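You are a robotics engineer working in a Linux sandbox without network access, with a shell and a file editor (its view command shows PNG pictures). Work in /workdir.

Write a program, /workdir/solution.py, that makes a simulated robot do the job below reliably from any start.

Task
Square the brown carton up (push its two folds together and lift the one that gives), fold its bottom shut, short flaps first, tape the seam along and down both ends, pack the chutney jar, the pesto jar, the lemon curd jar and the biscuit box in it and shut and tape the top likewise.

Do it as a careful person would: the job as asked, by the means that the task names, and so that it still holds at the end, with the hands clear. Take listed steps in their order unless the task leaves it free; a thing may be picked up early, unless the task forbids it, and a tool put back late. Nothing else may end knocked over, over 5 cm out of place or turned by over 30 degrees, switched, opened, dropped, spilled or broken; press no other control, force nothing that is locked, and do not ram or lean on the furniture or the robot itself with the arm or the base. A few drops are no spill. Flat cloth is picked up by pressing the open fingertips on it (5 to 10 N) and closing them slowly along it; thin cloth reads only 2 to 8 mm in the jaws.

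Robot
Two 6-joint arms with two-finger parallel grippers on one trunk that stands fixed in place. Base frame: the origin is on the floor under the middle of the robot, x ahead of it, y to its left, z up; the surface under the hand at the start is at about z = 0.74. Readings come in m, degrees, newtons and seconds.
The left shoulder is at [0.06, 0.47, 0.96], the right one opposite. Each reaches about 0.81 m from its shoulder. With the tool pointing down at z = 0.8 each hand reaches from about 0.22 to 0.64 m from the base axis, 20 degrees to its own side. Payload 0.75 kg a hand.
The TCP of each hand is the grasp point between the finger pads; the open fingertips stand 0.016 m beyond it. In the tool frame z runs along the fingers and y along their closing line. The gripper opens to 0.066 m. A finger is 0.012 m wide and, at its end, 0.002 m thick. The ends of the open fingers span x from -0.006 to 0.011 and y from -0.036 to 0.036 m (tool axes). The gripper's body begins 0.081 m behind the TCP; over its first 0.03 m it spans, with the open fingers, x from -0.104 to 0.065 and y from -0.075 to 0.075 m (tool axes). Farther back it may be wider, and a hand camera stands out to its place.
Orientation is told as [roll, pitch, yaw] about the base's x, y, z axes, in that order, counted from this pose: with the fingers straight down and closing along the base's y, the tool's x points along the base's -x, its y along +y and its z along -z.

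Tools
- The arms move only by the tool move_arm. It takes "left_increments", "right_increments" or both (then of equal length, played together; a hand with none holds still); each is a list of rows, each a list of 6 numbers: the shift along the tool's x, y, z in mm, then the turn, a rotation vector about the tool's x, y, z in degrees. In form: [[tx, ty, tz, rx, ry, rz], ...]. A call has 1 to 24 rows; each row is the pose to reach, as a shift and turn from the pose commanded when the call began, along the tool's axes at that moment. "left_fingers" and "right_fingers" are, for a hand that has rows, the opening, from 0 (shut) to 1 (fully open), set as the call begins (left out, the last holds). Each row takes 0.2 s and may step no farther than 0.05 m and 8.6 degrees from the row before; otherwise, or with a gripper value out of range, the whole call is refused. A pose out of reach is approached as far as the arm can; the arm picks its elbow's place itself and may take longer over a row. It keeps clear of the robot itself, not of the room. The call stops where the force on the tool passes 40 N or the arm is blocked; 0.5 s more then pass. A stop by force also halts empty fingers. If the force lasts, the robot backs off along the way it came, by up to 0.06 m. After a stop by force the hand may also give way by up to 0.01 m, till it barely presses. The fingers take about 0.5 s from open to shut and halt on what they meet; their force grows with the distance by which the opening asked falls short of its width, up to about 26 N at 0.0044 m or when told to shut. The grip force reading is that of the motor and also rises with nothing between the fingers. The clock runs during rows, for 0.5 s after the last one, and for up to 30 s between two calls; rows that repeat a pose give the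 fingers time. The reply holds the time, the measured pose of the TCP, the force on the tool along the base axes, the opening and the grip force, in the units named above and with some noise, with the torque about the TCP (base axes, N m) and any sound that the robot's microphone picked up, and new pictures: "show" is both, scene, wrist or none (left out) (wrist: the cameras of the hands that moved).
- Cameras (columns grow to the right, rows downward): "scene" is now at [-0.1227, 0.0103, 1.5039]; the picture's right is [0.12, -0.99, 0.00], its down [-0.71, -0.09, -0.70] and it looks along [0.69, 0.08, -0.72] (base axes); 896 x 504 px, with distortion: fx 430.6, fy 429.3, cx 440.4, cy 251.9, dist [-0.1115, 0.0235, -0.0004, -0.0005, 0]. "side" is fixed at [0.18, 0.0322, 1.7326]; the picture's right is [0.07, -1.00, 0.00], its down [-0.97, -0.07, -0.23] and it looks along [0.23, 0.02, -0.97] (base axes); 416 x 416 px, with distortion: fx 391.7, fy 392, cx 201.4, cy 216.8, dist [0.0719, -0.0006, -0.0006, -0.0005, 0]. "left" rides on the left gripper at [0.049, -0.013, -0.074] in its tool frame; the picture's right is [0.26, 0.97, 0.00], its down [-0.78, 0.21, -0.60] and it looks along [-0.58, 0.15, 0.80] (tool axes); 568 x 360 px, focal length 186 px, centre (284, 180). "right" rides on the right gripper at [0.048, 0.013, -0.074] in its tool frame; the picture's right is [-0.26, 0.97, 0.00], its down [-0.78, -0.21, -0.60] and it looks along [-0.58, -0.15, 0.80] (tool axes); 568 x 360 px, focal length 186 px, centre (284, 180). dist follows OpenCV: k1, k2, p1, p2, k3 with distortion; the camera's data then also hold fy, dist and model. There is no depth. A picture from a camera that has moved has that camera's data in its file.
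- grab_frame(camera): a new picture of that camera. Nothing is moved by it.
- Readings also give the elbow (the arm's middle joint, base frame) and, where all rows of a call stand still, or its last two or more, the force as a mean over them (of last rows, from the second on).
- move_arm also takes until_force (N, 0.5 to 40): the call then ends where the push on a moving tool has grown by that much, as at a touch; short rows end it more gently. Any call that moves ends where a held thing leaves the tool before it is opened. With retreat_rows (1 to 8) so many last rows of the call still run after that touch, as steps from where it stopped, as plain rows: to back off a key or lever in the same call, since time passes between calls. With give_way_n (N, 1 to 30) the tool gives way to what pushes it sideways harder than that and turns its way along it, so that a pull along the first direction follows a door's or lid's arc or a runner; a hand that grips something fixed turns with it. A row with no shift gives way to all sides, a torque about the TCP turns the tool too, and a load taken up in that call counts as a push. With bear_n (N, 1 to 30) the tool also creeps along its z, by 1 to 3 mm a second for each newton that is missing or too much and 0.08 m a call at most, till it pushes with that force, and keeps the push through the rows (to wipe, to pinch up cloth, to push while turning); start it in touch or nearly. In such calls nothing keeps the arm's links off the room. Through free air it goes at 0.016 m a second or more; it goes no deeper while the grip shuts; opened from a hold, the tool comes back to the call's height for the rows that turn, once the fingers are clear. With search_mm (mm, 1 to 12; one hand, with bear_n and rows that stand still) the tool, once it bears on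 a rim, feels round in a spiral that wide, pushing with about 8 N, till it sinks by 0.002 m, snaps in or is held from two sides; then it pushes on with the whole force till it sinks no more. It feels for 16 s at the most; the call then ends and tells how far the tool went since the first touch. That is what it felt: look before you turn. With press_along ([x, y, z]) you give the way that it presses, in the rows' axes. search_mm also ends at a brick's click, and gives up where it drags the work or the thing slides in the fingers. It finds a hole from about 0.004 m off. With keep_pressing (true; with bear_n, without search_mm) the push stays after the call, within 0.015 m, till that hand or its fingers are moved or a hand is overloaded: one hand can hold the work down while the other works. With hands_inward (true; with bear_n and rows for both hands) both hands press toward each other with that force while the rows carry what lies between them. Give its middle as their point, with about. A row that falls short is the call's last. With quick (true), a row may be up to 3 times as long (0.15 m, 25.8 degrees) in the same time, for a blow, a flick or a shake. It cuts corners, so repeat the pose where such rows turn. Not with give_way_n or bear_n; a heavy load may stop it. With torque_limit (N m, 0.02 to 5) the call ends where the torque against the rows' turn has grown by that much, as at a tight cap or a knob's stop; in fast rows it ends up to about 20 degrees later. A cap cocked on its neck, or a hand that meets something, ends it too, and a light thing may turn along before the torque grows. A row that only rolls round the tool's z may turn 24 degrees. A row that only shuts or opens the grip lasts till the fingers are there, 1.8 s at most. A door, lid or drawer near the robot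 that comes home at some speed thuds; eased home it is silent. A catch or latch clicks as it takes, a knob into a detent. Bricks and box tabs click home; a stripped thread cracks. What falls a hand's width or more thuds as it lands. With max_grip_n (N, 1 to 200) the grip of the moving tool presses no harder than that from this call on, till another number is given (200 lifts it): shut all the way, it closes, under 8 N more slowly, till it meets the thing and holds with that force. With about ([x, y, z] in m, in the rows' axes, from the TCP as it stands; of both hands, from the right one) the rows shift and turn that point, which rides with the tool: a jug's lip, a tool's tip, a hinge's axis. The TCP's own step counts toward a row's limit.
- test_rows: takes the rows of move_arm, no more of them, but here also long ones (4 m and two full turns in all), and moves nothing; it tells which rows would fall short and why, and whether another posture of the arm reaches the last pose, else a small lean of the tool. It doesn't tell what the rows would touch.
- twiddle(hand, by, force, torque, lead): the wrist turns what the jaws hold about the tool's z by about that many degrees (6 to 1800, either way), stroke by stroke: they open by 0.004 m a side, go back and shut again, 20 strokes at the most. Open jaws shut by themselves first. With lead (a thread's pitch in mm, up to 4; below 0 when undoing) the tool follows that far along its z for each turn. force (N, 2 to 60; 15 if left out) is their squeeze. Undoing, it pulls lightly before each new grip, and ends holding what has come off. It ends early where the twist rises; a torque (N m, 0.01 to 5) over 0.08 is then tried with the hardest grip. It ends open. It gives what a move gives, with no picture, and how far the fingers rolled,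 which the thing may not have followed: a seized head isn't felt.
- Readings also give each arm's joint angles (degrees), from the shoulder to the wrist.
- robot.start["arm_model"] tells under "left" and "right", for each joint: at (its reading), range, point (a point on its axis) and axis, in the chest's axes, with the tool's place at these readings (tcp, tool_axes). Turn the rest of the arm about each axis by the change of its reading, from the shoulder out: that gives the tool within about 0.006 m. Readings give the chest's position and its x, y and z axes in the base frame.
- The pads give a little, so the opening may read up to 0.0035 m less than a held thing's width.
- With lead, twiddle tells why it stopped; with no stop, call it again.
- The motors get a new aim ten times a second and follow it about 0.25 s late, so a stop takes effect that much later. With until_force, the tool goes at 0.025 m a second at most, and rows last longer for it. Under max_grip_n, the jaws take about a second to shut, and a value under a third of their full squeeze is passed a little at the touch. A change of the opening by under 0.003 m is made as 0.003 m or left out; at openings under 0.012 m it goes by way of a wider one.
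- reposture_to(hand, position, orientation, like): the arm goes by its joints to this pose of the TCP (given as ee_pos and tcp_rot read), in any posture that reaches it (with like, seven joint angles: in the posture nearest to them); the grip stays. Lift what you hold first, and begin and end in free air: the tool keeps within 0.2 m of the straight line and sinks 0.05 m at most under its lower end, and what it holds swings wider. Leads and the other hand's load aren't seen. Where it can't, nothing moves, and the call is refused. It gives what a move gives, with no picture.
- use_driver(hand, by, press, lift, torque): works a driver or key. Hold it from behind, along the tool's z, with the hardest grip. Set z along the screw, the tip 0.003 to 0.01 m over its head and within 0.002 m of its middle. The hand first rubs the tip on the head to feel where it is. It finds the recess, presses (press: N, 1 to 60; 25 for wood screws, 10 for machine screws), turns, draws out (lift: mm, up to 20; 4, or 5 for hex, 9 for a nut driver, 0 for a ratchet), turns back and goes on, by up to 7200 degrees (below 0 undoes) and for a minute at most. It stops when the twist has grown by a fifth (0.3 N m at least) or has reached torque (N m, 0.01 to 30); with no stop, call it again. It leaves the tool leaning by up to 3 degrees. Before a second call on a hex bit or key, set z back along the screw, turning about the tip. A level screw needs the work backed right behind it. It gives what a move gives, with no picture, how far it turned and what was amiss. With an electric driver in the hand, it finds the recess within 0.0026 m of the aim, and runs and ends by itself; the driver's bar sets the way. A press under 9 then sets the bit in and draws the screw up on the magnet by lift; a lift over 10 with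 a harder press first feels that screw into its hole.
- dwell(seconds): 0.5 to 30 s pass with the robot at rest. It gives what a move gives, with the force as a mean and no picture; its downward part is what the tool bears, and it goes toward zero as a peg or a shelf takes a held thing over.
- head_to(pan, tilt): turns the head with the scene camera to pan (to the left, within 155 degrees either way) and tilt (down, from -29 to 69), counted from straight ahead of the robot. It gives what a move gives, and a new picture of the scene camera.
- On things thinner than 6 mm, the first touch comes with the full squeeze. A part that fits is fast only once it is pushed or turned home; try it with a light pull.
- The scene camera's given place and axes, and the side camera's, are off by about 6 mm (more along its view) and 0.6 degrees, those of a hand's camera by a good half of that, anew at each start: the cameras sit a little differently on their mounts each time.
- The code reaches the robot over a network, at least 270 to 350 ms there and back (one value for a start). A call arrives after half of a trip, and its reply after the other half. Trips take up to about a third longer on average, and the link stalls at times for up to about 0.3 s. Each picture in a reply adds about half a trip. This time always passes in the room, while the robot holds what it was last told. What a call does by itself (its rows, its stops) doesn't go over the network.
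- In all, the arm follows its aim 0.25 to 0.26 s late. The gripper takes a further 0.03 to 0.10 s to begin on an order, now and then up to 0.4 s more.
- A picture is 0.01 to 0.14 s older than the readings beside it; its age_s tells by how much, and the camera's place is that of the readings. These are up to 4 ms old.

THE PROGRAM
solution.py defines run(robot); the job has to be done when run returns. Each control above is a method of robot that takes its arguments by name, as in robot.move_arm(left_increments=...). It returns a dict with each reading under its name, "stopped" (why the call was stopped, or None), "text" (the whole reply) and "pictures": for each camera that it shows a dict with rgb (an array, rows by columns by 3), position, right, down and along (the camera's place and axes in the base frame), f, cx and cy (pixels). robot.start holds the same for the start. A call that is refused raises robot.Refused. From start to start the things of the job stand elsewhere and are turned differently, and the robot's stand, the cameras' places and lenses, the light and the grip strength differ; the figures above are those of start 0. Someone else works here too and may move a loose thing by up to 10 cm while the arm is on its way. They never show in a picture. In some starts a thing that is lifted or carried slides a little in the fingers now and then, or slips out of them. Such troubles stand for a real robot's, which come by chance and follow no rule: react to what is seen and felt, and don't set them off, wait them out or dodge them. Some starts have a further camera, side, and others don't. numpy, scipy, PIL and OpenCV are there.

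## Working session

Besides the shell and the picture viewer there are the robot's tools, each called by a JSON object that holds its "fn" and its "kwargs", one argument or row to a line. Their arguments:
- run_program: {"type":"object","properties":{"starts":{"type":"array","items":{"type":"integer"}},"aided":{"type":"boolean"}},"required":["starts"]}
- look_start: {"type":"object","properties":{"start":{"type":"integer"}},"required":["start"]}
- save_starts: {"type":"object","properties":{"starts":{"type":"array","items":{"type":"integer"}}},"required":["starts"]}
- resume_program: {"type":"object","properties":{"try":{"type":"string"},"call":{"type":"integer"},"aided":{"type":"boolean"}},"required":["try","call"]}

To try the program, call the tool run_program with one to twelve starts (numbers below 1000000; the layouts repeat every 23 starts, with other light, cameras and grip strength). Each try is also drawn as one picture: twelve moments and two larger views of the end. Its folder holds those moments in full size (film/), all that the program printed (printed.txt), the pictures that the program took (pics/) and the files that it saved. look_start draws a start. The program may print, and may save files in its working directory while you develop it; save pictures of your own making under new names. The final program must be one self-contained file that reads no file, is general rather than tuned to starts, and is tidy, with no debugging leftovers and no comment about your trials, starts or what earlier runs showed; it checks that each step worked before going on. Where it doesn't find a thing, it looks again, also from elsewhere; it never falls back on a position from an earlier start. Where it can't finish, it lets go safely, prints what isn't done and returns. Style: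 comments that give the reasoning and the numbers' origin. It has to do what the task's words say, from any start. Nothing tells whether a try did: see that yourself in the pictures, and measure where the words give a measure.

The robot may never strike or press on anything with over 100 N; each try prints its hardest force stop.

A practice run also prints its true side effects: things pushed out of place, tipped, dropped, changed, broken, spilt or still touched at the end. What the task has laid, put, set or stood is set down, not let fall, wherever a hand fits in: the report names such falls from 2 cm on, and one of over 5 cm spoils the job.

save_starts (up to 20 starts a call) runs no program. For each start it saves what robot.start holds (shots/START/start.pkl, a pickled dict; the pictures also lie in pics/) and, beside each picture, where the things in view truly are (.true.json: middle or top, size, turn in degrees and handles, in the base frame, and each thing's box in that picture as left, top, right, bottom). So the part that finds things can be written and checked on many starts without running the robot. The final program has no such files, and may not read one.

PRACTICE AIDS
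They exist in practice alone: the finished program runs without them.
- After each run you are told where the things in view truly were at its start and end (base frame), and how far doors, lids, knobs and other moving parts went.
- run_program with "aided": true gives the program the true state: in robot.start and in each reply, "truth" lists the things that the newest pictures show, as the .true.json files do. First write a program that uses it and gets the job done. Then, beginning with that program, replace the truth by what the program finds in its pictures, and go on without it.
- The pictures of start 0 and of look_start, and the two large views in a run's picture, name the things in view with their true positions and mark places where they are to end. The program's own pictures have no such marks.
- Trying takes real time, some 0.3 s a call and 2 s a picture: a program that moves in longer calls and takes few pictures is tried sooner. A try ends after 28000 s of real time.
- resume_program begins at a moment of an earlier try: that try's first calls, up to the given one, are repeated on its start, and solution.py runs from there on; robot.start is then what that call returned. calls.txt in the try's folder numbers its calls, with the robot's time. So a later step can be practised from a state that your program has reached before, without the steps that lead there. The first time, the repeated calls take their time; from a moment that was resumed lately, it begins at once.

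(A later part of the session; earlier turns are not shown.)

```bash
cd /workdir && cat src/c_room.py src/d_square.py
```

```text
# ----------------------------------------------------------------------------
# What must not be touched, and the state of the job.
# ----------------------------------------------------------------------------
PARKED = vec(40, -9, 96, 0, 93, 5)  # either arm's joints with the hand high on its own side
ASIDE = vec(0, -9, 96, 0, 93, 0)  # the same, out of the scene camera's way


def block(x, y, z):
    return np.array(list(itertools.product(*(np.linspace(a, b, int((b - a) / 0.025) + 2) for a, b in (x, y, z)))))


# The gripper in the tool's frame: rail, depth camera, hand camera, wrist, and the open fingers' backs.
GRIPPER = np.vstack([block((-0.023, 0.023), (-0.075, 0.075), (-0.111, -0.081)),
                     block((-0.104, -0.04), (-0.022, 0.022), (-0.13, -0.085)),
                     block((0.037, 0.065), (-0.026, 0.026), (-0.088, -0.06)),
                     block((-0.035, 0.035), (-0.035, 0.035), (-0.24, -0.111))])
FINGERS = np.array([(x * width, y * back, z) for z, width, back in ((0.014, 0.006, 0.036), (-0.01, 0.011, 0.047),
                                                                    (-0.03, 0.015, 0.056), (-0.055, 0.02, 0.065))
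                    for x in (-1, 1) for y in (-1, 1)])


def posts(points, radius, top):
    """Obstacles are upright cylinders: x, y, radius and height of the top."""
    return np.array([(*point[:2], radius, top) for point in points]).reshape(-1, 4)


def gun_posts(front, nose):
    """The lying tape gun, from its handle's front end: handle, roll, and the arm that bears the roller."""
    left = np.cross(Z, nose)
    return np.vstack([posts(np.linspace(front, front - nose * 0.125, 7), 0.015, TABLE + 0.045),
                      posts([front + nose * 0.058 + left * 0.03], 0.053, TABLE + 0.06),
                      posts(np.linspace(front, front + nose * 0.155 - left * 0.03, 7), 0.02, TABLE + 0.06)])


def midline(points, half, count):
    middle = points.mean(0)
    way = np.linalg.svd(points - middle)[2][0]
    return np.linspace(middle - way * half, middle + way * half, count)


def distance(points, obstacles):
    """From the nearest of the points to the nearest obstacle."""
    beside = np.linalg.norm(points[:, None, :2] - obstacles[:, :2], axis=2) - obstacles[:, 2]
    return np.maximum(beside, points[:, 2:] - obstacles[:, 3]).min(initial=1)


def leeway(arm, pose, obstacles, carton=None):
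    """How far (m) the hand at this pose is from trouble; below 0 it is in it.

    A degree to a joint's limit or to a nearly straight wrist counts as 3 mm.  The robot's own platform ends
    at x = 0.2 and z = 0.82, and the robot refuses to bring a wrist within 0.12 m of its shoulder's axis.
    """
    found = arm.postures(pose)
    if not found or arm.span(pose) > REACH:
        return -1.0
    wrist = pose[0] - pose[1][:, 2] * HAND - arm.shoulder
    points = pose[0] + np.vstack([GRIPPER, FINGERS]) @ pose[1].T
    margins = [room(found[0]) * 0.003, (found[0][4] - 15) * 0.003, np.hypot(*wrist[:2]) - 0.12,
               np.maximum(points[:, 0] - 0.2, points[:, 2] - 0.82).min(), distance(points, obstacles)]
    if carton:
        middles, axes, halves = carton.boards()
        margins.append((abs(np.einsum("bij,nbj->nbi", axes, points[:, None] - middles)) - halves).max(2).min())
    return min(margins)


# How far the carton's freedoms are in doubt when it is looked for, in each of its states.
FLAT = changes(0.02, 0.003, 0.3, 5)
LYING = changes(0.02, 0.001, 0.5, 6, corner=12, upper=2, lower=2)
HANGING = changes(0.012, 0.005, 3, 3, corner=12, upper=3, lower=2)
STANDING = changes(0.015, 0.001, 0.5, 6, corner=8, upper=12, lower=2)
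HELD = changes(0.008, 0.001, 0.5, 4, corner=3, upper=10, lower=1)
TAPED = changes(0.015, 0.001, 0.5, 6, corner=1, upper=2, lower=2)
WIDE = 20, 14, 10, 7, 5, 4, 3  # how many pixels off an edge is sought, round by round, after a rough guess


class Job:
    """The robot, and what it has seen."""

    def __init__(self, robot):
        self.body = Body(robot)
        self.eyes = Eyes(self.body)
        self.carton = self.edge = self.tray = self.gun = None
        self.gun_home = None  # where the tape gun lay, till it is put back
        self.aloft = ()  # the arms that hold the carton off the table
        self.carried = None  # the thing to pack that is in the left hand
        self.packed = []

    def views(self, arm, spot):
        """Pictures to seek a thing in: the scene camera's, then a hand's from above round `spot`."""
        yield self.eyes.look()
        for swing in (0, -25, 25):
            out = turn(Z, swing) @ unit(flat(spot - arm.shoulder))
            self.body.travel({arm: tips_at(flat(spot) - out * 0.14 + Z * 0.97, leaning(out, 5))}, fingers={arm: 1})
            yield self.eyes.look(arm.name)

    def seek(self, name, finder, arm, spot):
        for view in self.views(arm, spot):
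            found = finder(view)
            if found is not None:
                return found
        raise Failed(f"the {name} is nowhere to be seen")

    def survey(self):
        """Look over the table with the arms aside."""
        self.body.travel(dict.fromkeys(self.body.arms, ASIDE))
        self.edge = find_table_edge(self.eyes.look())
        self.tray = self.seek("tray", find_tray, self.body.left, vec(0.5, 0.2, 0))
        self.seek_gun()

    def seek_gun(self):
        right = self.body.right
        ahead = flat(right.shoulder) + X * 0.42
        self.gun = self.seek("tape gun", lambda view: find_gun(view, ahead, 0.35), right, ahead)

    def obstacles(self):
        """The tray, the row of things down its middle, and the tape gun."""
        return np.vstack([posts(self.tray, 0.002, TABLE + 0.013), gun_posts(*self.gun),
                          posts(midline(self.tray, 0.14, 12), 0.03, TRAY_FLOOR + JAR[1])])

    def locate(self, doubt, *hands, guess=None):
        """Find the carton near where it should be; failing that, farther off, and then with all cameras."""
        guess = guess or self.carton
        views = [self.eyes.look(camera) for camera in ("scene", *(arm.name for arm in hands))]
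        carton, shares = self.eyes.fit(guess, doubt, views)
        for more in ((), [arm for arm in self.body.arms if arm.offsets.any() and arm not in hands]):
            if shares[0] < 0.75:
                views += [self.eyes.look(arm.name) for arm in more]
                other, others = self.eyes.fit(views[0].search(guess, 110, 50), doubt, views, WIDE)
                if others[0] > shares[0]:
                    carton, shares = other, others
        if shares[0] < 0.5:
            raise Failed("the carton does not look as it should")
        self.carton = carton
        return carton

    def relocate(self, *options):
        """After a mishap: of several (guess, doubt) as to how the carton is now, take what fits the picture best."""
        view = self.eyes.look()
        carton, shares = max((self.eyes.fit(start, doubt, [view], WIDE) for guess, doubt in options
                              for start in (guess, view.search(guess, 110, 50))), key=lambda fit: fit[1][0])
        if shares[0] < 0.6:
            raise Failed("the carton does not look as it should")
        self.carton = carton
        return carton

    def free_place(self, x, y, along, overhang, gap):
        """The place for the standing carton nearest to (x, y) that has its middle `overhang` behind the
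        table's edge and keeps `gap` from the tray.
        """
        place = vec(max(x, self.edge + overhang), y, TABLE)
        corners = np.array([along * i * 0.104 + np.cross(Z, along) * j * 0.079 for i, j in ((1, 1), (1, -1), (-1, -1), (-1, 1))])
        while distance(rim(place + corners), self.obstacles()) < gap and place[1] > -0.14:
            place -= Y * 0.005
        return place


# The seam's direction.  For taping, the right hand has to reach round both ends with the gun; for packing,
# the left hand has to reach down into the far corners.
TAPING, PACKING = heading(148), heading(160)

# Postures that look at the flat carton and between them move every joint widely: of some hundred such
# postures, the seven that leave the least doubt in the fingertips' place (0.8 mm).
VIEWPOINTS = {
    "left": ((43, 35, 85, 78, 55, -55), (43, 48, 42, 31, 88, -96), (81, 37, 70, -63, 69, -135), (79, 29, 96, -74, 55, -92),
             (77, 41, 60, -40, 76, 23), (76, 45, 44, -21, 86, 88), (32, 53, 51, 73, 81, 111)),
    "right": ((6, 34, 70, 53, 98, 117), (72, 47, 47, -28, 105, 54), (79, 19, 110, -68, 81, 14), (84, 34, 86, -56, 89, -108),
              (79, 37, 75, -54, 102, -144), (21, 36, 55, 28, 92, -160), (18, 22, 100, 55, 65, -20))}


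def calibrate(job):
    """Use the flat carton as a target to find the joints' offsets and how the three cameras are mounted.

    As read, the fingertips are up to 15 mm and 6 degrees off; afterwards they agree with the pictures to 1 or 2 mm.
    """
    body, eyes = job.body, job.eyes
    for _ in range(3):
        job.locate(FLAT)
        views = [eyes.look()]
        for arm in body.arms:
            for q in VIEWPOINTS[arm.name]:
                body.travel({arm: vec(*q)}, fingers={arm: 1}, rest=2)
                views.append(eyes.look(arm.name))
            body.travel({arm: PARKED})
        views.append(eyes.look())
        before = dict(eyes.errors)
        carton, shares = eyes.fit(lying(job.carton.wall(LEFT)[0], job.carton.along), changes(0.02, 0.0005, 0.1, 3), views,
                                  (36, 30, 20, 12, 8, 5, 4, 3, 3), learn=True)
        if min(shares[0], shares[-1]) > 0.7 and np.median(shares) > 0.7:
            job.carton = carton
            for arm in body.arms:
                arm.offsets = eyes.errors[arm.name][6:]
                body.reposture(arm, ASIDE)
            return
        eyes.errors = before  # the carton was moved meanwhile
    raise Failed("the cameras do not agree about the carton")


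# ----------------------------------------------------------------------------
# Squaring the carton.  It comes flat with its bottom flaps toward the robot.  `origin` is on the table under
# the middle of its lower long wall, and `across` runs from its left fold to its right one.
# ----------------------------------------------------------------------------
def flat_frame(carton):
    return flat(carton.wall(LEFT)[0]) + Z * TABLE, unit(flat(carton.along))


def footprint(origin, across, spare=0.0):
    up = np.cross(Z, across) * (HEIGHT / 2 + FLAP)
    start, end = origin - across * LENGTH / 2, origin + across * (LENGTH / 2 + WIDTH + spare)
    return rim(np.array([start - up, start + up, end + up, end - up]))


def corner_at(point, toward, tilt):
    """The shut, leaning hand with the upper corner of its 12 mm wide fingertips at `point`."""
    axes = leaning(toward, tilt)
    return tips_at(point + axes[:, 0] * 0.006, axes)


def beside_folds(body, origin, across, gap, height):
    """The push only buckles the carton where it acts on the creases themselves, 3.5 and 9 mm above the table.

    A fingertip that stands on the table meets them with its upper corner when it leans by 15 and by 42 degrees.
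    """
    return {body.left: corner_at(origin - across * (LENGTH / 2 + gap) + Z * (height + 0.003), across, 15),
            body.right: corner_at(origin + across * (LENGTH / 2 + WIDTH + gap) + Z * (height + 0.008), -across, 42)}


def in_fold(crease, across, angle):
    """The right hand with its fingertip's corner in the notch of the fold, which turns half as fast as the
    wall that rises from `crease`; and the way from there to the other fold.
    """
    wall = turn(np.cross(across, Z), angle) @ across * WIDTH
    return corner_at(crease + wall, -across, np.interp(angle, (20, 50, 90), (42, 25, 3))), -unit(across * LENGTH + wall)


def opening(stop, crease, across):
    """Left pose, right pose, way to push and the tube, stage by stage; the left fingertips begin at `stop`.

    The creases spring back by 50 degrees, so the tube is opened to 80 to stay open at 30.  The rising left
    wall would meet the left hand's camera: that hand leans away, a little sideways to keep its wrist bent.
    Meanwhile the tube is handed to the right, so that it does not lean over the tray, and turned to where
    the right wrist stays bent when it takes the flap.
    """
    for angle, aside, ahead, lean, share in ((46, 0.01, 0, 15, 0), (50, 0.04, 0, 22, 0.5), (62, 0.06, 0, 33, 1), (82, 0.07, 0, 42, 1),
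                                             (62, 0.06, 0.01, 33, 1), (48, 0.05, 0.02, 22, 1), (32, 0.04, 0.025, 15, 1)):
        swing = turn(Z, (-72 - bearing(across)) * share)
        way, tips = swing @ across, stop + across * aside + np.cross(Z, across) * ahead
        axes = tool_axes(way * np.tan(np.radians(lean)) + np.cross(way, Z) * (lean - 15) / 90 - Z, -way)
        there = tips + swing @ (crease - stop)
        yield tips_at(tips, axes), *in_fold(there, way, angle), lying(there - way * LENGTH / 2, way, 28)


def roof_grasp(carton, back, lift, dip):
    """The right hand at the lying tube's upper bottom flap, its fingers `dip` degrees below level.

    Dipped like the forearm, by about 50 degrees, they swerve to the right to keep the wrist bent.
    """
    across = unit(flat(carton.along))
    up = np.cross(Z, across)
    point = carton.crease(RIGHT)[0] + across * 0.02 - up * (0.05 + back) + Z * lift
    return point, turn(Z, np.interp(dip, (30, 50), (0, -22))) @ tool_axes(turn(across, -dip) @ up, across)


# There is no room behind the flap for a straight way in: the lower finger swings under its edge.
ROOF_WAY = (0.035, 0.03, 50), (0.018, 0.005, 40), (0, 0, 28)


def squaring_place(job):
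    """Where, between tray and tape gun, the hands have the most room for squaring the carton."""
    body, obstacles = job.body, job.obstacles()

    def margins(origin, across):
        outline = footprint(origin, across)
        yield min(distance(outline, obstacles), 0.64 - outline[:, 0].max(), origin[0] - across[0] * 0.12 - job.edge)
        for arm, pose in beside_folds(body, origin, across, 0.018, 0).items():
            yield leeway(arm, pose, obstacles)
        stages = list(opening(origin - across * LENGTH / 2, origin + across * LENGTH / 2, across))
        for stage in ROOF_WAY[-2:]:
            yield leeway(body.right, roof_grasp(stages[-1][3], *stage), obstacles)
        for pose, *_ in stages[3::3]:
            yield leeway(body.left, pose, obstacles) + 0.005

    best = -1, None
    for x, y, yaw in itertools.product(np.arange(0.35, 0.47, 0.015), np.arange(-0.2, 0.04, 0.015), range(-105, -44, 5)):
        place, cost, merit = (vec(x, y, TABLE), heading(yaw)), 0.05 * np.hypot(x - 0.39, y + 0.1) + 0.0001 * abs(yaw + 70), 1
        for margin in margins(*place):
            merit = min(merit, min(margin, 0.03) - cost)
            if merit < best[0]:
                break
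        else:
            best = merit, place
    return best[1]


def pads(spots, origin, across, height=0.0):
    """The open hands on {arm: (across, up)} of the flat carton.  Fingertips only grip within 15 degrees of upright."""
    poses = {}
    for arm, (right, up) in spots.items():
        spot = origin + across * right + np.cross(Z, across) * up + Z * height
        poses[arm] = tips_at(spot, leaning(unit(flat(spot - arm.shoulder)), 12 if arm.name == "left" else 4))
    return poses


def plan_drag(job, start, goal):
    """Where the hands press on the flat carton, and the way they slide it by, between the tray and the tape gun."""
    body, obstacles = job.body, job.obstacles()
    farthest = max(0.64, footprint(*start)[:, 0].max()) + 0.01
    choices = [{body.left: (-0.055, up), body.right: (0.19, 0)} for up in (0, -0.04, -0.08, 0.04, 0.08)]

    def clearance(frame):
        outline = footprint(*frame)
        return min(distance(outline, obstacles), farthest - outline[:, 0].max(), 0.02)

    def reach(spots, frame):
        return min(leeway(arm, pose, obstacles) for arm, pose in pads(spots, *frame, 0.02).items())

    def route(bulge, late):
        """Poses about the carton's middle, with a bulge in the way and the turn made early or late."""
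        ends = [origin + across * WIDTH / 2 for origin, across in (start, goal)]
        for share in np.linspace(0, 1, 9):
            across = heading(bearing(start[1]) + wrap(bearing(goal[1]) - bearing(start[1])) * share ** late)
            yield ends[0] + (ends[1] - ends[0]) * share + bulge * np.sin(share * np.pi) - across * WIDTH / 2, across

    ways = [list(route(vec(x, y, 0), late)) for x in (0, -0.03) for y in (0, 0.03, -0.03) for late in (1, 0.4, 2.5)]
    for way, spots in itertools.product(sorted(ways, key=lambda way: -sum(map(clearance, way))), choices):
        if all(reach(spots, frame) > 0.005 for frame in way):
            return spots, way
    # One hand cannot turn the carton; it only brings it to where the other one reaches.
    frames = [(start[0] + vec(x, y, 0), start[1]) for x in np.arange(0.02, -0.15, -0.02) for y in np.arange(-0.02, 0.2, 0.02)]
    end = max(frames, key=lambda frame: min(clearance(frame), frame[0][0] - job.edge - 0.04,
                                            max(reach(spots, frame) for spots in choices[::2]))
              - 0.02 * np.linalg.norm(frame[0] - goal[0]))
    return {body.right: (WIDTH / 2, 0)}, [start, end]


def drag_flat(job, goal, tolerance):
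    """Slide the flat carton under the fingertips till no point of it is farther from its goal than `tolerance`."""
    body = job.body
    for _ in range(8):
        start = flat_frame(job.locate(FLAT))
        if np.linalg.norm(footprint(*start) - footprint(*goal), axis=1).max() < tolerance:
            return
        hands, way = plan_drag(job, start, goal)
        body.travel(pads(hands, *start, 0.11), fingers=dict.fromkeys(hands, 1))
        body.place(pads(hands, *start, 0.035))
        if np.linalg.norm(flat_frame(job.locate(FLAT))[0] - start[0]) < 0.015:  # still where it was
            body.move(pads(hands, *start, 0.026))
            body.feel(dict.fromkeys(hands, -Z), 0.04, lag=0.0025, step=0.003)
            heights = {arm: arm.goal[0][2] - pose[0][2] for arm, pose in pads(hands, *start).items()}
            body.move({arm: [pads(hands, *frame, heights[arm])[arm] for frame in way[1:]] for arm in hands}, step=0.012, swing=3)
            for _ in range(2):  # the soft arms trail by a centimetre and more
                body.move({arm: arm.shifted(flat(pose[0] - arm.pose[0])) for arm, pose in pads(hands, *way[-1]).items()}, step=0.012)
            body.move({arm: (arm.pose[0] + Z * 0.01, arm.goal[1]) for arm in hands})
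            job.carton = lying(*way[-1])
        body.move({arm: arm.shifted(Z * 0.1) for arm in hands})
        body.travel(dict.fromkeys(hands, PARKED))
        tolerance += 0.002
    raise Failed("the flat carton does not follow the hands")


def pop_open(job, attempt):
    """Push the two folds together and lift the right one till the tube pops open, then open it wide.

    Each attempt pushes harder, and every other one a millimetre higher on the fold.  A tube that has once
    popped stays ajar.
    """
    body = job.body
    left, right = body.arms
    origin, across = flat_frame(job.carton)
    ajar = job.carton.corner if job.carton.corner > 7 else None

    def hands(height):
        poses = beside_folds(body, origin, across, 0.014, height)
        if ajar:
            poses[right] = in_fold(origin + across * (LENGTH / 2 + 0.014) + Z * (height - 0.004), across, ajar)[0]
        return poses

    body.travel(hands(0.12), fingers={left: 0, right: 0})
    body.place(hands(0.03))
    if np.linalg.norm(flat_frame(job.locate(LYING))[0] - origin) > 0.006:
        return
    body.place(hands(0.01))
    body.feel({left: -Z} if ajar else {left: -Z, right: -Z}, 0.03, lag=0.003, step=0.003)
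    body.move({left: (flat(left.goal[0]) + Z * (left.pose[0][2] - 0.004), left.goal[1]),
               right: (flat(right.goal[0]) + Z * (right.pose[0][2] + attempt % 2 * 0.001), right.goal[1])})
    if not body.feel({right: -across}, 0.11, lag=0.006 if ajar else 0.014, step=0.007):  # the left arm yields by 3 cm
        return
    right.goal = right.pose[0], right.goal[1]
    crease = right.tips - right.goal[1][:, 0] * 0.006 - turn(np.cross(across, Z), ajar or 2) @ across * WIDTH
    # It buckles at 15 to 20 N.  At 44 degrees the fold of a carton that is still flat lies 23 mm outside the arc.
    for angle, force in ((2, 6), (6, 12), (10, 18), (14, 21), (21, 12), (32, 7), (44, 6))[5 if ajar else 0:]:
        pose, way = in_fold(crease, across, angle)
        body.move({right: pose}, push={right: way * force * (1 + attempt / 20)}, step=0.01, rest=1)
        if abs(right.lag @ across) > 0.012:
            body.move({right: in_fold(crease + across * 0.012, across, ajar or 2)[0]}, push={right: 0 * Z}, step=0.01)
            return
    job.carton = job.carton.changed(changes(corner=12))
    # Pushed along the table, the left fingertips would dig in.
    body.move({left: (left.pose[0] + Z * 0.005, left.goal[1])})
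    for stop, pose, way, job.carton in opening(left.goal[0] + left.goal[1][:, 2] * TIP, crease, across):
        body.move({left: stop, right: pose}, push={right: way * 6}, step=0.012, swing=4)
    body.move({}, push={right: 0 * Z})


def open_tube(job):
    """From the flat carton to a tube that lies open by about 30 degrees."""
    body = job.body
    left, right = body.arms
    place = squaring_place(job)
    for attempt in range(6):
        if job.locate(LYING).corner > 23:
            return
        if job.carton.corner < 7:
            body.travel({right: PARKED})
            job.carton = lying(*flat_frame(job.carton))
            drag_flat(job, place, 0.014)
        with contextlib.suppress(Stopped):
            pop_open(job, attempt)
        across = flat_frame(job.carton)[1]
        body.move({right: [right.shifted(across * 0.015), right.shifted(across * 0.015 + Z * 0.1)],
                   left: [left.shifted(Z * 0.03 - across * 0.015), left.shifted(Z * 0.15 - across * 0.03)]},
                  push={right: 0 * Z})
        body.travel({left: PARKED})
    raise Failed("the carton does not pop open")


def holds_card(arm):
    """A 3.5 mm board reads 2 to 4 mm in the jaws."""
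    return 0.0013 < arm.gap < 0.007


def pinch(crease, outward, angle, back):
    """The hand that holds a flap by its free edge, `angle` degrees inward from upright."""
    flap = turn(np.cross(outward, Z), angle) @ Z
    return crease + flap * 0.05, tool_axes(-flap, back)


def long_flaps(body, place, yaw, corner, spreads=(0, 0)):
    """Both hands' poses on the long flaps of a tube that hangs 2 cm above `place`.

    They hold toward opposite corners, so that bringing them together squares the tube.
    """
    centre, along = place + Z * (FLAP + HEIGHT + 0.02), heading(yaw)
    side, half = np.cross(Z, along), heading(yaw + corner) * WIDTH / 2
    return {body.left: pinch(centre - half - along * 0.04, -side, -spreads[0], along),
            body.right: pinch(centre + half + along * 0.02, side, -spreads[1], along)}


def lift_tube(job, place):
    """Take the lying tube by its upper bottom flap and let it hang bottom up."""
    body, right = job.body, job.body.right
    for _ in range(3):
        body.move({right: roof_grasp(job.carton, 0.03, 0.11, 75)}, fingers={right: 0.65})
        tube = job.locate(LYING)
        way = [roof_grasp(tube, *stage) for stage in ROOF_WAY]
        body.place({right: way[0]}, step=0.02, swing=4)
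        body.place({right: way[1:]}, step=0.012, swing=4)
        body.grip({right: 0})
        if holds_card(right):
            break
        body.grip({right: 0.65})
        body.move({right: way[1::-1]}, step=0.012, swing=4)
    else:
        raise Failed("the right hand does not get hold of the tube's flap")
    job.aloft = right,
    # Turning about the level long edge keeps the tube's weight from shearing it.
    hung = long_flaps(body, place + vec(-0.035, -0.05, 0), -112, tube.corner)[right]
    body.place({right: [roof_grasp(tube, -0.01, 0.07, 32), roof_grasp(tube, -0.02, 0.135, 50),
                        roof_grasp(tube, -0.02, 0.18, 90), hung]}, step=0.015, swing=4)
    job.locate(HANGING, guess=tube.carried(roof_grasp(tube, 0, 0, 0), right.pose))


def lift_standing_tube(job, place):
    """Take a tube that already stands, but askew, by its right flap."""
    body, right = job.body, job.body.right
    tube = take_flaps(job, {right: lambda carton: nip(carton, RIGHT, carton.upper[RIGHT], carton.along, 0, 0.02)})
    job.aloft, start = (right,), right.pose
    hung = long_flaps(body, place + vec(-0.02, -0.02, 0), np.interp(tube.corner, (30, 90), (-115, -155)), tube.corner)[right]
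    body.place({right: [right.shifted(Z * 0.02), hung]}, step=0.012, swing=4)
    job.locate(HANGING, guess=tube.carried(start, right.pose))


def bend_square(job, place):
    """The left hand takes the other long flap, both bend the hanging tube square, and the right sets it down."""
    body = job.body
    left, right = body.arms
    for _ in range(3):
        along = unit(flat(job.carton.along))
        point, axes = pinch(job.carton.crease(LEFT)[0] - along * 0.04, np.cross(along, Z), 0, along)
        # Wider open, the inner finger would land on the short flap next to this one.
        body.travel({left: (point + Z * 0.06 + Y * 0.02, axes)}, fingers={left: 0.42})
        body.place({left: (point + Z * 0.045, axes)})
        body.move({left: (point, axes)}, step=0.015)
        body.grip({left: 0})
        if holds_card(left) and left.lag[2] > -0.008:
            break
        body.grip({left: 0.42})
        body.move({left: left.shifted(Z * 0.07)})
        job.locate(HANGING, left)
    else:
        raise Failed("the left hand does not get hold of the tube's flap")
    # The creases spring back by about 47 degrees: bent to their limit of 135 they leave the tube square.
    # A crease is stiff till it has once been bent by 20 degrees.  The left flap is loosened here, for a
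    # push to fold it later; the right one stays stiff, for the short flaps to square the tube against.
    for x, y, yaw, corner, spreads in (
            (-0.025, -0.03, -135, 60, (5, 5)), (-0.015, 0, -155, 90, (20, 5)), (-0.015, 0.01, -170, 115, (40, 5)),
            (-0.015, 0.01, -175, 148, (52, 5)), (-0.015, 0.01, -175, 122, (30, 5)), (-0.025, 0.02, -172, 104, (-8, 6))):
        if corner > min(job.carton.corner, 89):
            body.move(long_flaps(body, place + vec(x, y, 0), yaw, corner, spreads), step=0.01, swing=4)
    body.grip({left: 0.7})
    body.move({left: left.shifted(Z * 0.05 + Y * 0.03)})
    body.travel({left: PARKED})


def set_down(job, place):
    """The right hand, which holds the right long flap, stands the tube on `place`."""
    body, right = job.body, job.body.right
    over = long_flaps(body, place, bearing(TAPING), 90)[right]
    body.place({right: over}, step=0.01, swing=4)
    tube = job.locate(HANGING, guess=standing(place, TAPING).changed(changes(height=0.02)))
    body.move({right: right.shifted(flat(place - tube.centre) - Z * 0.008)}, step=0.01)
    body.feel({right: -Z}, 0.025, lag=0.002, step=0.003)
    job.aloft = ()
    body.grip({right: 0.7})
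    body.move({right: right.shifted(Z * 0.06)})
    job.locate(STANDING, guess=standing(place, TAPING).but(corner=tube.corner))


def sight_flat(job, view):
    """Seek the flat carton all over the table."""
    carton, shares = job.eyes.fit(view.search(lying(vec(0.46, -0.08, 0), -Y), 120, 60), FLAT, [view])
    job.carton = carton if shares[0] > 0.6 else None
    return job.carton


def get_ready(job):
    """Find the things, bring the flat carton between the hands and calibrate on it."""
    body = job.body
    for arm in body.arms:
        body.reposture(arm, ASIDE)
    body.call("head_to", pan=-5, tilt=52)  # the head then stays, so that its camera's calibration holds
    job.survey()
    job.seek("carton", lambda view: sight_flat(job, view), body.right, vec(0.45, -0.15, 0))
    drag_flat(job, squaring_place(job), 0.04)
    calibrate(job)
    job.survey()


def square_up(job):
    """Make a square tube of the carton and stand it bottom up."""
    place = job.free_place(0.355, -0.09, TAPING, 0.08, 0.03)
    bending = vec(0.345, place[1] + 0.01, TABLE)
    if job.carton.up[2] < 0.5:
        open_tube(job)
        lift_tube(job, bending)
    else:
        lift_standing_tube(job, bending)
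    bend_square(job, bending)
    set_down(job, place)
    if abs(job.carton.corner - 90) > 15:
        raise Failed("the tube does not stay square")
```

```bash
cd /workdir && cat src/e_flaps.py src/g_turn.py
```

```text
# ----------------------------------------------------------------------------
# Folding the upper flaps.  They spring back to half their angle, and the empty carton slides at 0.5 N, so a
# hand always holds what is folded and takes up the other one's push.
# ----------------------------------------------------------------------------
def squared(carton):
    """The standing carton, exactly level and square."""
    along = unit(flat(carton.along))
    return carton.but(axes=np.column_stack([along, np.cross(Z, along), Z]), corner=90.0)


def on_flap(carton, side, angle, radius, clear=0.0):
    """The point `clear` off the outer face of a flap that is bent by `angle`, `radius` from its crease."""
    crease, outward = carton.crease(side)
    return crease + turn(np.cross(outward, Z), angle) @ (Z * radius + outward * clear)


def against(carton, side, angle):
    """The direction that folds this flap further."""
    return on_flap(carton, side, angle, 0, -1) - carton.crease(side)[0]


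def nip(carton, side, angle, back, tilt, offset):
    """The hand that pinches a flap, leaning by `tilt` in its plane toward `back`, where its camera is."""
    flap = on_flap(carton, side, angle, 1) - carton.crease(side)[0]
    s, c = np.sin(np.radians(tilt)), np.cos(np.radians(tilt))
    return tips_at(on_flap(carton, side, angle, 0.034) + back * offset, tool_axes(-flap * c - back * s, back * c - flap * s))


def backed(pose, by):
    return pose[0] - pose[1][:, 2] * by, pose[1]


def check_unmoved(job, doubt):
    """With the hands poised over it, see that nobody has moved the carton while they were on their way."""
    before = job.carton
    if np.linalg.norm(job.locate(doubt).crease(NEAR)[0] - before.crease(NEAR)[0]) > 0.008:
        raise Failed("the carton has been moved")


def take_flaps(job, holds):
    """Pinch flaps with {arm: function that gives its pose on a carton}.  Returns the carton as last seen."""
    body = job.body
    for _ in range(3):
        for arm, hold in holds.items():
            body.travel({arm: backed(hold(job.carton), 0.07)}, fingers={arm: 0.8})
        carton = job.locate(STANDING)
        body.place({arm: backed(hold(carton), 0.05) for arm, hold in holds.items()})
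        body.move({arm: hold(carton) for arm, hold in holds.items()}, step=0.015)
        body.grip(dict.fromkeys(holds, 0))
        if all(map(holds_card, holds)):
            return carton
        leave_flaps(body, *holds)
    raise Failed("the hands do not get hold of the flaps")


def leave_flaps(body, *arms):
    body.grip(dict.fromkeys(arms, 0.7))
    body.move({arm: backed(arm.goal, 0.06) for arm in arms})


def loosen_short_flaps(job):
    """Bend each stiff short flap in a pinch: a push would shear the open tube."""
    body, right = job.body, job.body.right
    for side in (FAR, NEAR):
        def hold(carton, angle=None):
            back = np.cross(Z, carton.wall(NEAR)[1])
            return nip(carton, side, carton.upper[side] if angle is None else angle, back, 15, -0.015)

        if job.carton.upper[side] < 10:
            carton = take_flaps(job, {right: hold})
            body.move({right: [hold(carton, angle) for angle in (10, 20, 31, 42, 33, 25)]}, step=0.01, swing=4)
            leave_flaps(body, right)
            job.carton.upper[side] = 18
    job.locate(STANDING)


def on_short_flaps(body, carton, angle, reach):
    """Each hand's pose and its way to push: the left one's shut tips, which lead, on the near flap, and one of
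    the right one's open fingers on the far flap, in the end `reach` from its crease.
    """
    lead = np.clip(1.2 * angle, angle, 92)
    near = on_flap(carton, NEAR, lead, np.interp(lead, (-42, -15, 30), (0.07, 0.06, 0.05)), 0.005)
    far = on_flap(carton, FAR, angle, np.interp(angle, (-42, -15, 45, 60), (0.066, 0.058, 0.058, reach)))
    poses = {body.left: tips_at(near, leaning(-carton.along, np.interp(lead, (-25, 30, 60, 90), (65, 40, 40, 50)))),
             body.right: tips_at(far + carton.axes @ vec(0.0345, 0.018, 0.002), tool_axes(-Z, carton.side))}
    return poses, {body.left: against(carton, NEAR, lead), body.right: against(carton, FAR, angle)}


def push_short_flaps(body, carton, angle, reach):
    """Push both short flaps from `angle` till they lie level.

    In a tube that is not quite square their corners wedge against the long flaps.  That would square the
    tube, did the push not pin it to the table: so wherever the push passes some 15 N, the hands let up.
    """
    for _ in range(20):
        poses, ways = on_short_flaps(body, carton, angle, reach)
        body.move(poses, push={arm: way * 4 for arm, way in ways.items()}, step=0.01)
        if any(arm.lag @ way > 0.013 for arm, way in ways.items()):
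            body.move({arm: (arm.pose[0] - way * 0.002, arm.goal[1]) for arm, way in ways.items()},
                      push=dict.fromkeys(ways, 0 * Z), step=0.015)
            angle = min(angle + 3, 88)
        elif angle < 88:
            angle = min(angle + (18 if angle < 30 else 10), 88)
        else:
            return
    raise Failed("the short flaps jam")


def fold_short_flaps(job):
    """Push the short flaps in against each other, which squares the tube, and leave the right hand holding both.

    Their edges end up 50 mm apart, and its open fingers span 70: it has to be within 5 mm of the middle.
    """
    body = job.body
    left, right = body.arms
    carton, reach = squared(job.locate(STANDING)), 0.066
    angle = min(*carton.upper[:2], 45) - 14
    poses = on_short_flaps(body, carton, angle, reach)[0]
    for arm in (right, left):
        body.travel({arm: (poses[arm][0] + Z * 0.05, poses[arm][1])}, fingers={arm: arm is right})
    check_unmoved(job, STANDING)
    for tolerance in (0.004, 0.004, 0.005, 0.006):
        body.place(on_short_flaps(body, carton, angle, reach)[0], step=0.015)
        push_short_flaps(body, carton, angle + 18, reach)
        carton = squared(job.locate(HELD, guess=carton.but(upper=(100, 90, *carton.upper[2:]))))
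        miss = (carton.mouth - right.tips) @ carton.along
        if abs(miss) < tolerance:
            break
        # From 65 degrees on the finger does not slide on its flap but drags the carton, so it has to let go.
        angle, reach = 40, np.clip(reach + miss / 2, 0.06, 0.07)
        stages = [on_short_flaps(body, carton, stage, reach)[0] for stage in (72, 56, angle)]
        body.move({arm: [poses[arm] for poses in stages] for arm in body.arms}, push=dict.fromkeys(body.arms, 0 * Z), step=0.012)
        carton = squared(job.locate(HELD, guess=carton.but(upper=(52, 48, *carton.upper[2:]))))
    else:
        raise Failed("the right hand does not come to rest between the short flaps")
    a = carton.along
    body.move({left: [left.shifted(Z * 0.03 + a * 0.02), left.shifted(Z * 0.11 + a * 0.08)]}, push={left: 0 * Z})
    body.move({right: right.shifted(-Z * 0.003)}, push={right: -Z * 5})
    body.move({left: left.shifted(Y * 0.12 + Z * 0.04)})
    body.travel({left: PARKED})
    job.carton.upper[:2] = 90


def push_flap(job, arm, side, hand, stages):
    """Fold a long flap through stages of angle and force.  The fingertips' lag tells when it jams."""
    for angle, force in stages:
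        way = against(job.carton, side, angle)
        job.body.move({arm: hand(angle)}, push={arm: way * force}, step=0.01)
        if arm.lag @ way > 0.022:
            raise Failed("a long flap jams")
    job.carton.upper[side] = min(angle, 90)


def check_shut(job, arm):
    """Fingertips that press on shut flaps are 7 mm over the short flaps' creases, and up to 8 more as they lean."""
    if not 0 < arm.tips[2] - job.carton.mouth[2] < 0.019:
        raise Failed("a long flap does not lie flat")


def fold_left_flap(job):
    """Half shut, the left flap keeps the short ones down, and the right hand can leave from under it.

    That has to wait till the flap is at 57 degrees: on a steeper one the push would slide the carton away.
    """
    body = job.body
    left, right = body.arms
    carton = squared(job.locate(HELD))
    a, s = carton.along, carton.side

    def hand(angle):
        lean = np.clip(142 - angle, 50, 78)  # low, to pass under the right hand
        return tips_at(on_flap(carton, LEFT, angle, np.interp(angle, (-48, -20), (0.07, 0.063)), 0.004),
                       tool_axes(leaning(s, lean)[:, 2], a))

    first = min(carton.upper[LEFT], -8) - 22
    point, axes = hand(first)
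    body.travel({left: (point + Z * 0.05 - s * 0.03, axes)}, fingers={left: 0})
    body.place({left: hand(first)})
    push_flap(job, left, LEFT, hand, ((-20, 3), (-5, 3), (5, 3), (15, 3), (25, 3), (35, 3), (45, 4), (55, 4), (64, 4)))
    if (job.locate(HELD).centre - carton.centre) @ s > 0.008:
        raise Failed("the left flap jams, and the carton slides")
    body.move({right: right.shifted(Z * 0.1 + s * 0.02)}, push={right: 0 * Z})
    push_flap(job, left, LEFT, hand, ((75, 4), (90, 4), (97, 6)))  # from 10 N on, shut fingertips pierce the card
    check_shut(job, left)


def fold_right_flap(job):
    body, right = job.body, job.body.right
    body.move({right: right.shifted(job.carton.side * 0.08 + Z * 0.02)}, fingers={right: 0})
    carton = squared(job.locate(HELD))
    a, s = carton.along, carton.side

    def hand(angle):
        axes = turn(s, -12) @ turn(a, -np.interp(angle, (-45, -15, 12), (55, 48, 30))) @ tool_axes(-Z, a)
        return tips_at(on_flap(carton, RIGHT, angle, np.interp(angle, (-45, -15), (0.07, 0.06)), 0.004) - a * 0.03, axes)

    first = min(carton.upper[RIGHT], 0) - 16
    point, axes = hand(first)
    body.travel({right: (point + Z * 0.05, axes)})
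    body.place({right: hand(first)}, step=0.015)
    # A crease that has never been bent takes 7 N at about 16 degrees.
    stages = (-15, 3), (3, 4), (12, 7), (20, 7), (30, 5), (45, 4), (60, 4), (75, 4), (90, 4), (94, 6)
    push_flap(job, right, RIGHT, hand, [stage for stage in stages if stage[0] > first + 5])
    check_shut(job, right)


def is_shut(carton):
    """Left alone, long flaps that no tape holds spring up to 55 degrees at the most."""
    return carton.upper[2:].min() > 75


def hold_seam(job):
    """The left hand lets its flap spring up and comes down on it again, open, astride the seam's near end."""
    body = job.body
    left, right = body.arms
    carton = squared(job.locate(HELD))
    a, s = carton.along, carton.side

    def hand(angle, radius, roll=12):
        axes = turn(a, roll) @ leaning(-a, 35)  # rolled, so that the left finger comes down first
        return tips_at(on_flap(carton, LEFT, angle, radius, 0.005) + a * 0.062 + axes[:, 1] * np.sign(axes[:, 1] @ s) * 0.034, axes)

    if left.push.any():
        body.move({left: [left.shifted(Z * 0.03 - s * 0.005), left.shifted(Z * 0.07 - s * 0.04)]}, push={left: 0 * Z}, step=0.012)
        body.move({left: left.shifted(Z * 0.03 + a * 0.04)}, fingers={left: 1})
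    point, axes = hand(25, 0.055)
    body.travel({left: (point + Z * 0.03, axes)}, fingers={left: 1})
    body.place({left: hand(28, 0.055)}, step=0.015)
    body.move({left: [hand(50, 0.052), hand(70, 0.048), hand(88, 0.044)]}, push={left: -Z * 3}, step=0.01)
    body.move({left: hand(96, 0.042, 0)}, push={left: -Z * 9}, step=0.01)
    if right.push.any():
        body.move({right: right.shifted(Z * 0.1 + s * 0.05)}, push={right: 0 * Z})
        body.move({right: right.shifted(Z * 0.05 + s * 0.05)}, fingers={right: 1})
    check_shut(job, left)
    if not is_shut(job.locate(HELD, guess=job.carton.but(upper=90))):
        raise Failed("the long flaps do not lie flat")


def fold_flaps(job):
    """Shut the upper end.  Long flaps that have been folded before keep the short ones down by themselves."""
    if job.carton.upper[2:].max() < 30:
        if job.carton.lower.min() < 45:
            loosen_short_flaps(job)
        fold_short_flaps(job)
    if not is_shut(job.carton):
        fold_left_flap(job)
        fold_right_flap(job)
    hold_seam(job)


# ----------------------------------------------------------------------------
# Turning the carton upright and opening its top for the hand.
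# ----------------------------------------------------------------------------
def turn_over(job):
    """Squeeze the long walls and turn the carton half round between the hands.

    The right hand's open fingertips stand square on their wall and grip it; the left one's shut, slanting tips
    slide on theirs and are only the pivot.
    """
    body = job.body
    left, right = body.arms
    level, lifted = TABLE + 0.103, TABLE + 0.172  # by its centre of gravity; high enough for its corners to swing
    landed = TABLE + FLAP + HEIGHT + BOARD - (level - TABLE)

    def hands(place, yaw, roll, height, gap=0.0):
        # The right hand begins and ends rolled by 45 degrees, and its wrist is raised a little, or it would
        # meet the table.  The left one leans far enough to clear the carton, but keeps its camera above the jars.
        a, s = heading(yaw), heading(yaw + 90)
        middle, half = flat(place) + Z * height, WIDTH / 2 + BOARD + gap
        back = turn(s, -45 - roll) @ a
        return {right: tips_at(middle + s * half, tool_axes(-s - back * back[2] * 0.17, back)),
                left: tips_at(middle - s * half, leaning(s, np.interp(height, (level, lifted), (44, 58))))}

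    def squeeze(yaw, force):
        return {left: heading(yaw + 90) * force, right: heading(yaw + 90) * -force}

    if job.carton.lower.min() > 45:
        return
    for _ in range(3):
        start = job.locate(TAPED).centre, max(bearing(job.carton.along) % 360, 157)  # the squeeze turns it so far
        body.travel(hands(*start, 0, 0.97, 0.05), fingers={left: 0, right: 1})
        body.place(hands(*start, 0, level, 0.02))
        if np.linalg.norm(job.locate(TAPED).centre - start[0]) < 0.006:
            break
        body.move(hands(*start, 0, 0.97, 0.05))
    body.move(hands(*start, 0, level), step=0.006)
    body.move({}, push=squeeze(start[1], 7), rest=2)
    job.aloft = body.arms
    body.move(hands(*start, 0, level + 0.028), step=0.01)
    end = job.free_place(0.38, -0.07, heading(170), 0.08, 0.02), 170
    body.move(hands(*end, 0, lifted), push=squeeze(end[1], 7), step=0.01, swing=4)
    for roll in (45, 90, 135, 180):
        body.move(hands(*end, roll, lifted), step=0.01)
    body.move(hands(*end, 180, landed + 0.02), step=0.01, swing=4)
    body.move(hands(*end, 180, landed), step=0.006)
    job.aloft = ()
    body.move(hands(*end, 180, landed + 0.002, 0.02), push=squeeze(end[1], 0), step=0.008)
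    body.move(hands(*end, 180, 0.97, 0.05))
    body.travel({left: PARKED, right: PARKED})
    job.locate(STANDING, guess=standing(end[0], heading(end[1]), shut=True))


def long_hold(arm, carton, angle=None):
    side, tilt, offset = (LEFT, 10, 0.025) if arm.name == "left" else (RIGHT, -15, -0.01)
    return nip(carton, side, carton.upper[side] if angle is None else angle, carton.along, tilt, offset)


def short_hold(arm, carton, angle=None):
    side, back, tilt, offset = (NEAR, -carton.side, 10, 0) if arm.name == "left" else (FAR, carton.side, 19, 0.01)
    return nip(carton, side, carton.upper[side] if angle is None else angle, back, tilt, offset)


def take_both(job, hold):
    return take_flaps(job, {arm: functools.partial(hold, arm) for arm in job.body.arms[::-1]})


def bend_both(job, hold, stages):
    """Take the two pinched flaps through stages of (carton, the flaps' angle), and let them go."""
    body = job.body
    job.aloft = body.arms
    body.move({arm: [hold(arm, *stage) for stage in stages] for arm in body.arms}, step=0.01, swing=4)
    job.aloft = ()
    leave_flaps(body, *body.arms)
    body.move({arm: arm.shifted(Z * 0.03) for arm in body.arms})
    body.travel(dict.fromkeys(body.arms, PARKED))


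def spread_flaps(job):
    """Carry the carton by its long flaps to where it is packed, and bend all four flaps out by 55 degrees.

    They come back to about 27, which lets the hand in.  Opposite flaps are bent together, or the carton would rise.
    """
    ahead = max(0, job.edge + 0.06 - 0.34)  # farther ahead it has to be farther left too, for the left hand to reach it
    goal = standing(job.free_place(0.34, -0.055 + ahead, PACKING, 0.06, 0.015), PACKING, shut=True)
    carton, raised = take_both(job, long_hold), changes(height=0.008)
    bend_both(job, long_hold, [(carton.changed(raised), -10), (goal.changed(raised), -15), (goal, -35), (goal, -56), (goal, -28)])
    job.locate(STANDING, guess=goal.but(upper=(*carton.upper[:2], -26, -26)))
    carton = take_both(job, short_hold)
    bend_both(job, short_hold, [(carton, angle) for angle in (-15, -30, -42, -54, -40, -28)])
    if job.locate(STANDING, guess=carton.but(upper=-26)).upper.max() > -15:
        raise Failed("the top flaps do not stay spread")


def draw_aside(job):
    """Slide the packed carton by its long flaps to where it is taped."""
    goal = standing(job.free_place(0.34, -0.12, TAPING, 0.065, 0.03), TAPING, shut=True)
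    for _ in range(3):
        if np.linalg.norm(job.carton.crease(FAR)[0] - goal.crease(FAR)[0]) < 0.02:
            return
        carton = take_both(job, long_hold)
        bend_both(job, long_hold, [(carton, -22), (goal, -22)])
        job.locate(STANDING, guess=goal.but(upper=carton.upper))
    raise Failed("the packed carton does not follow the hands")
```

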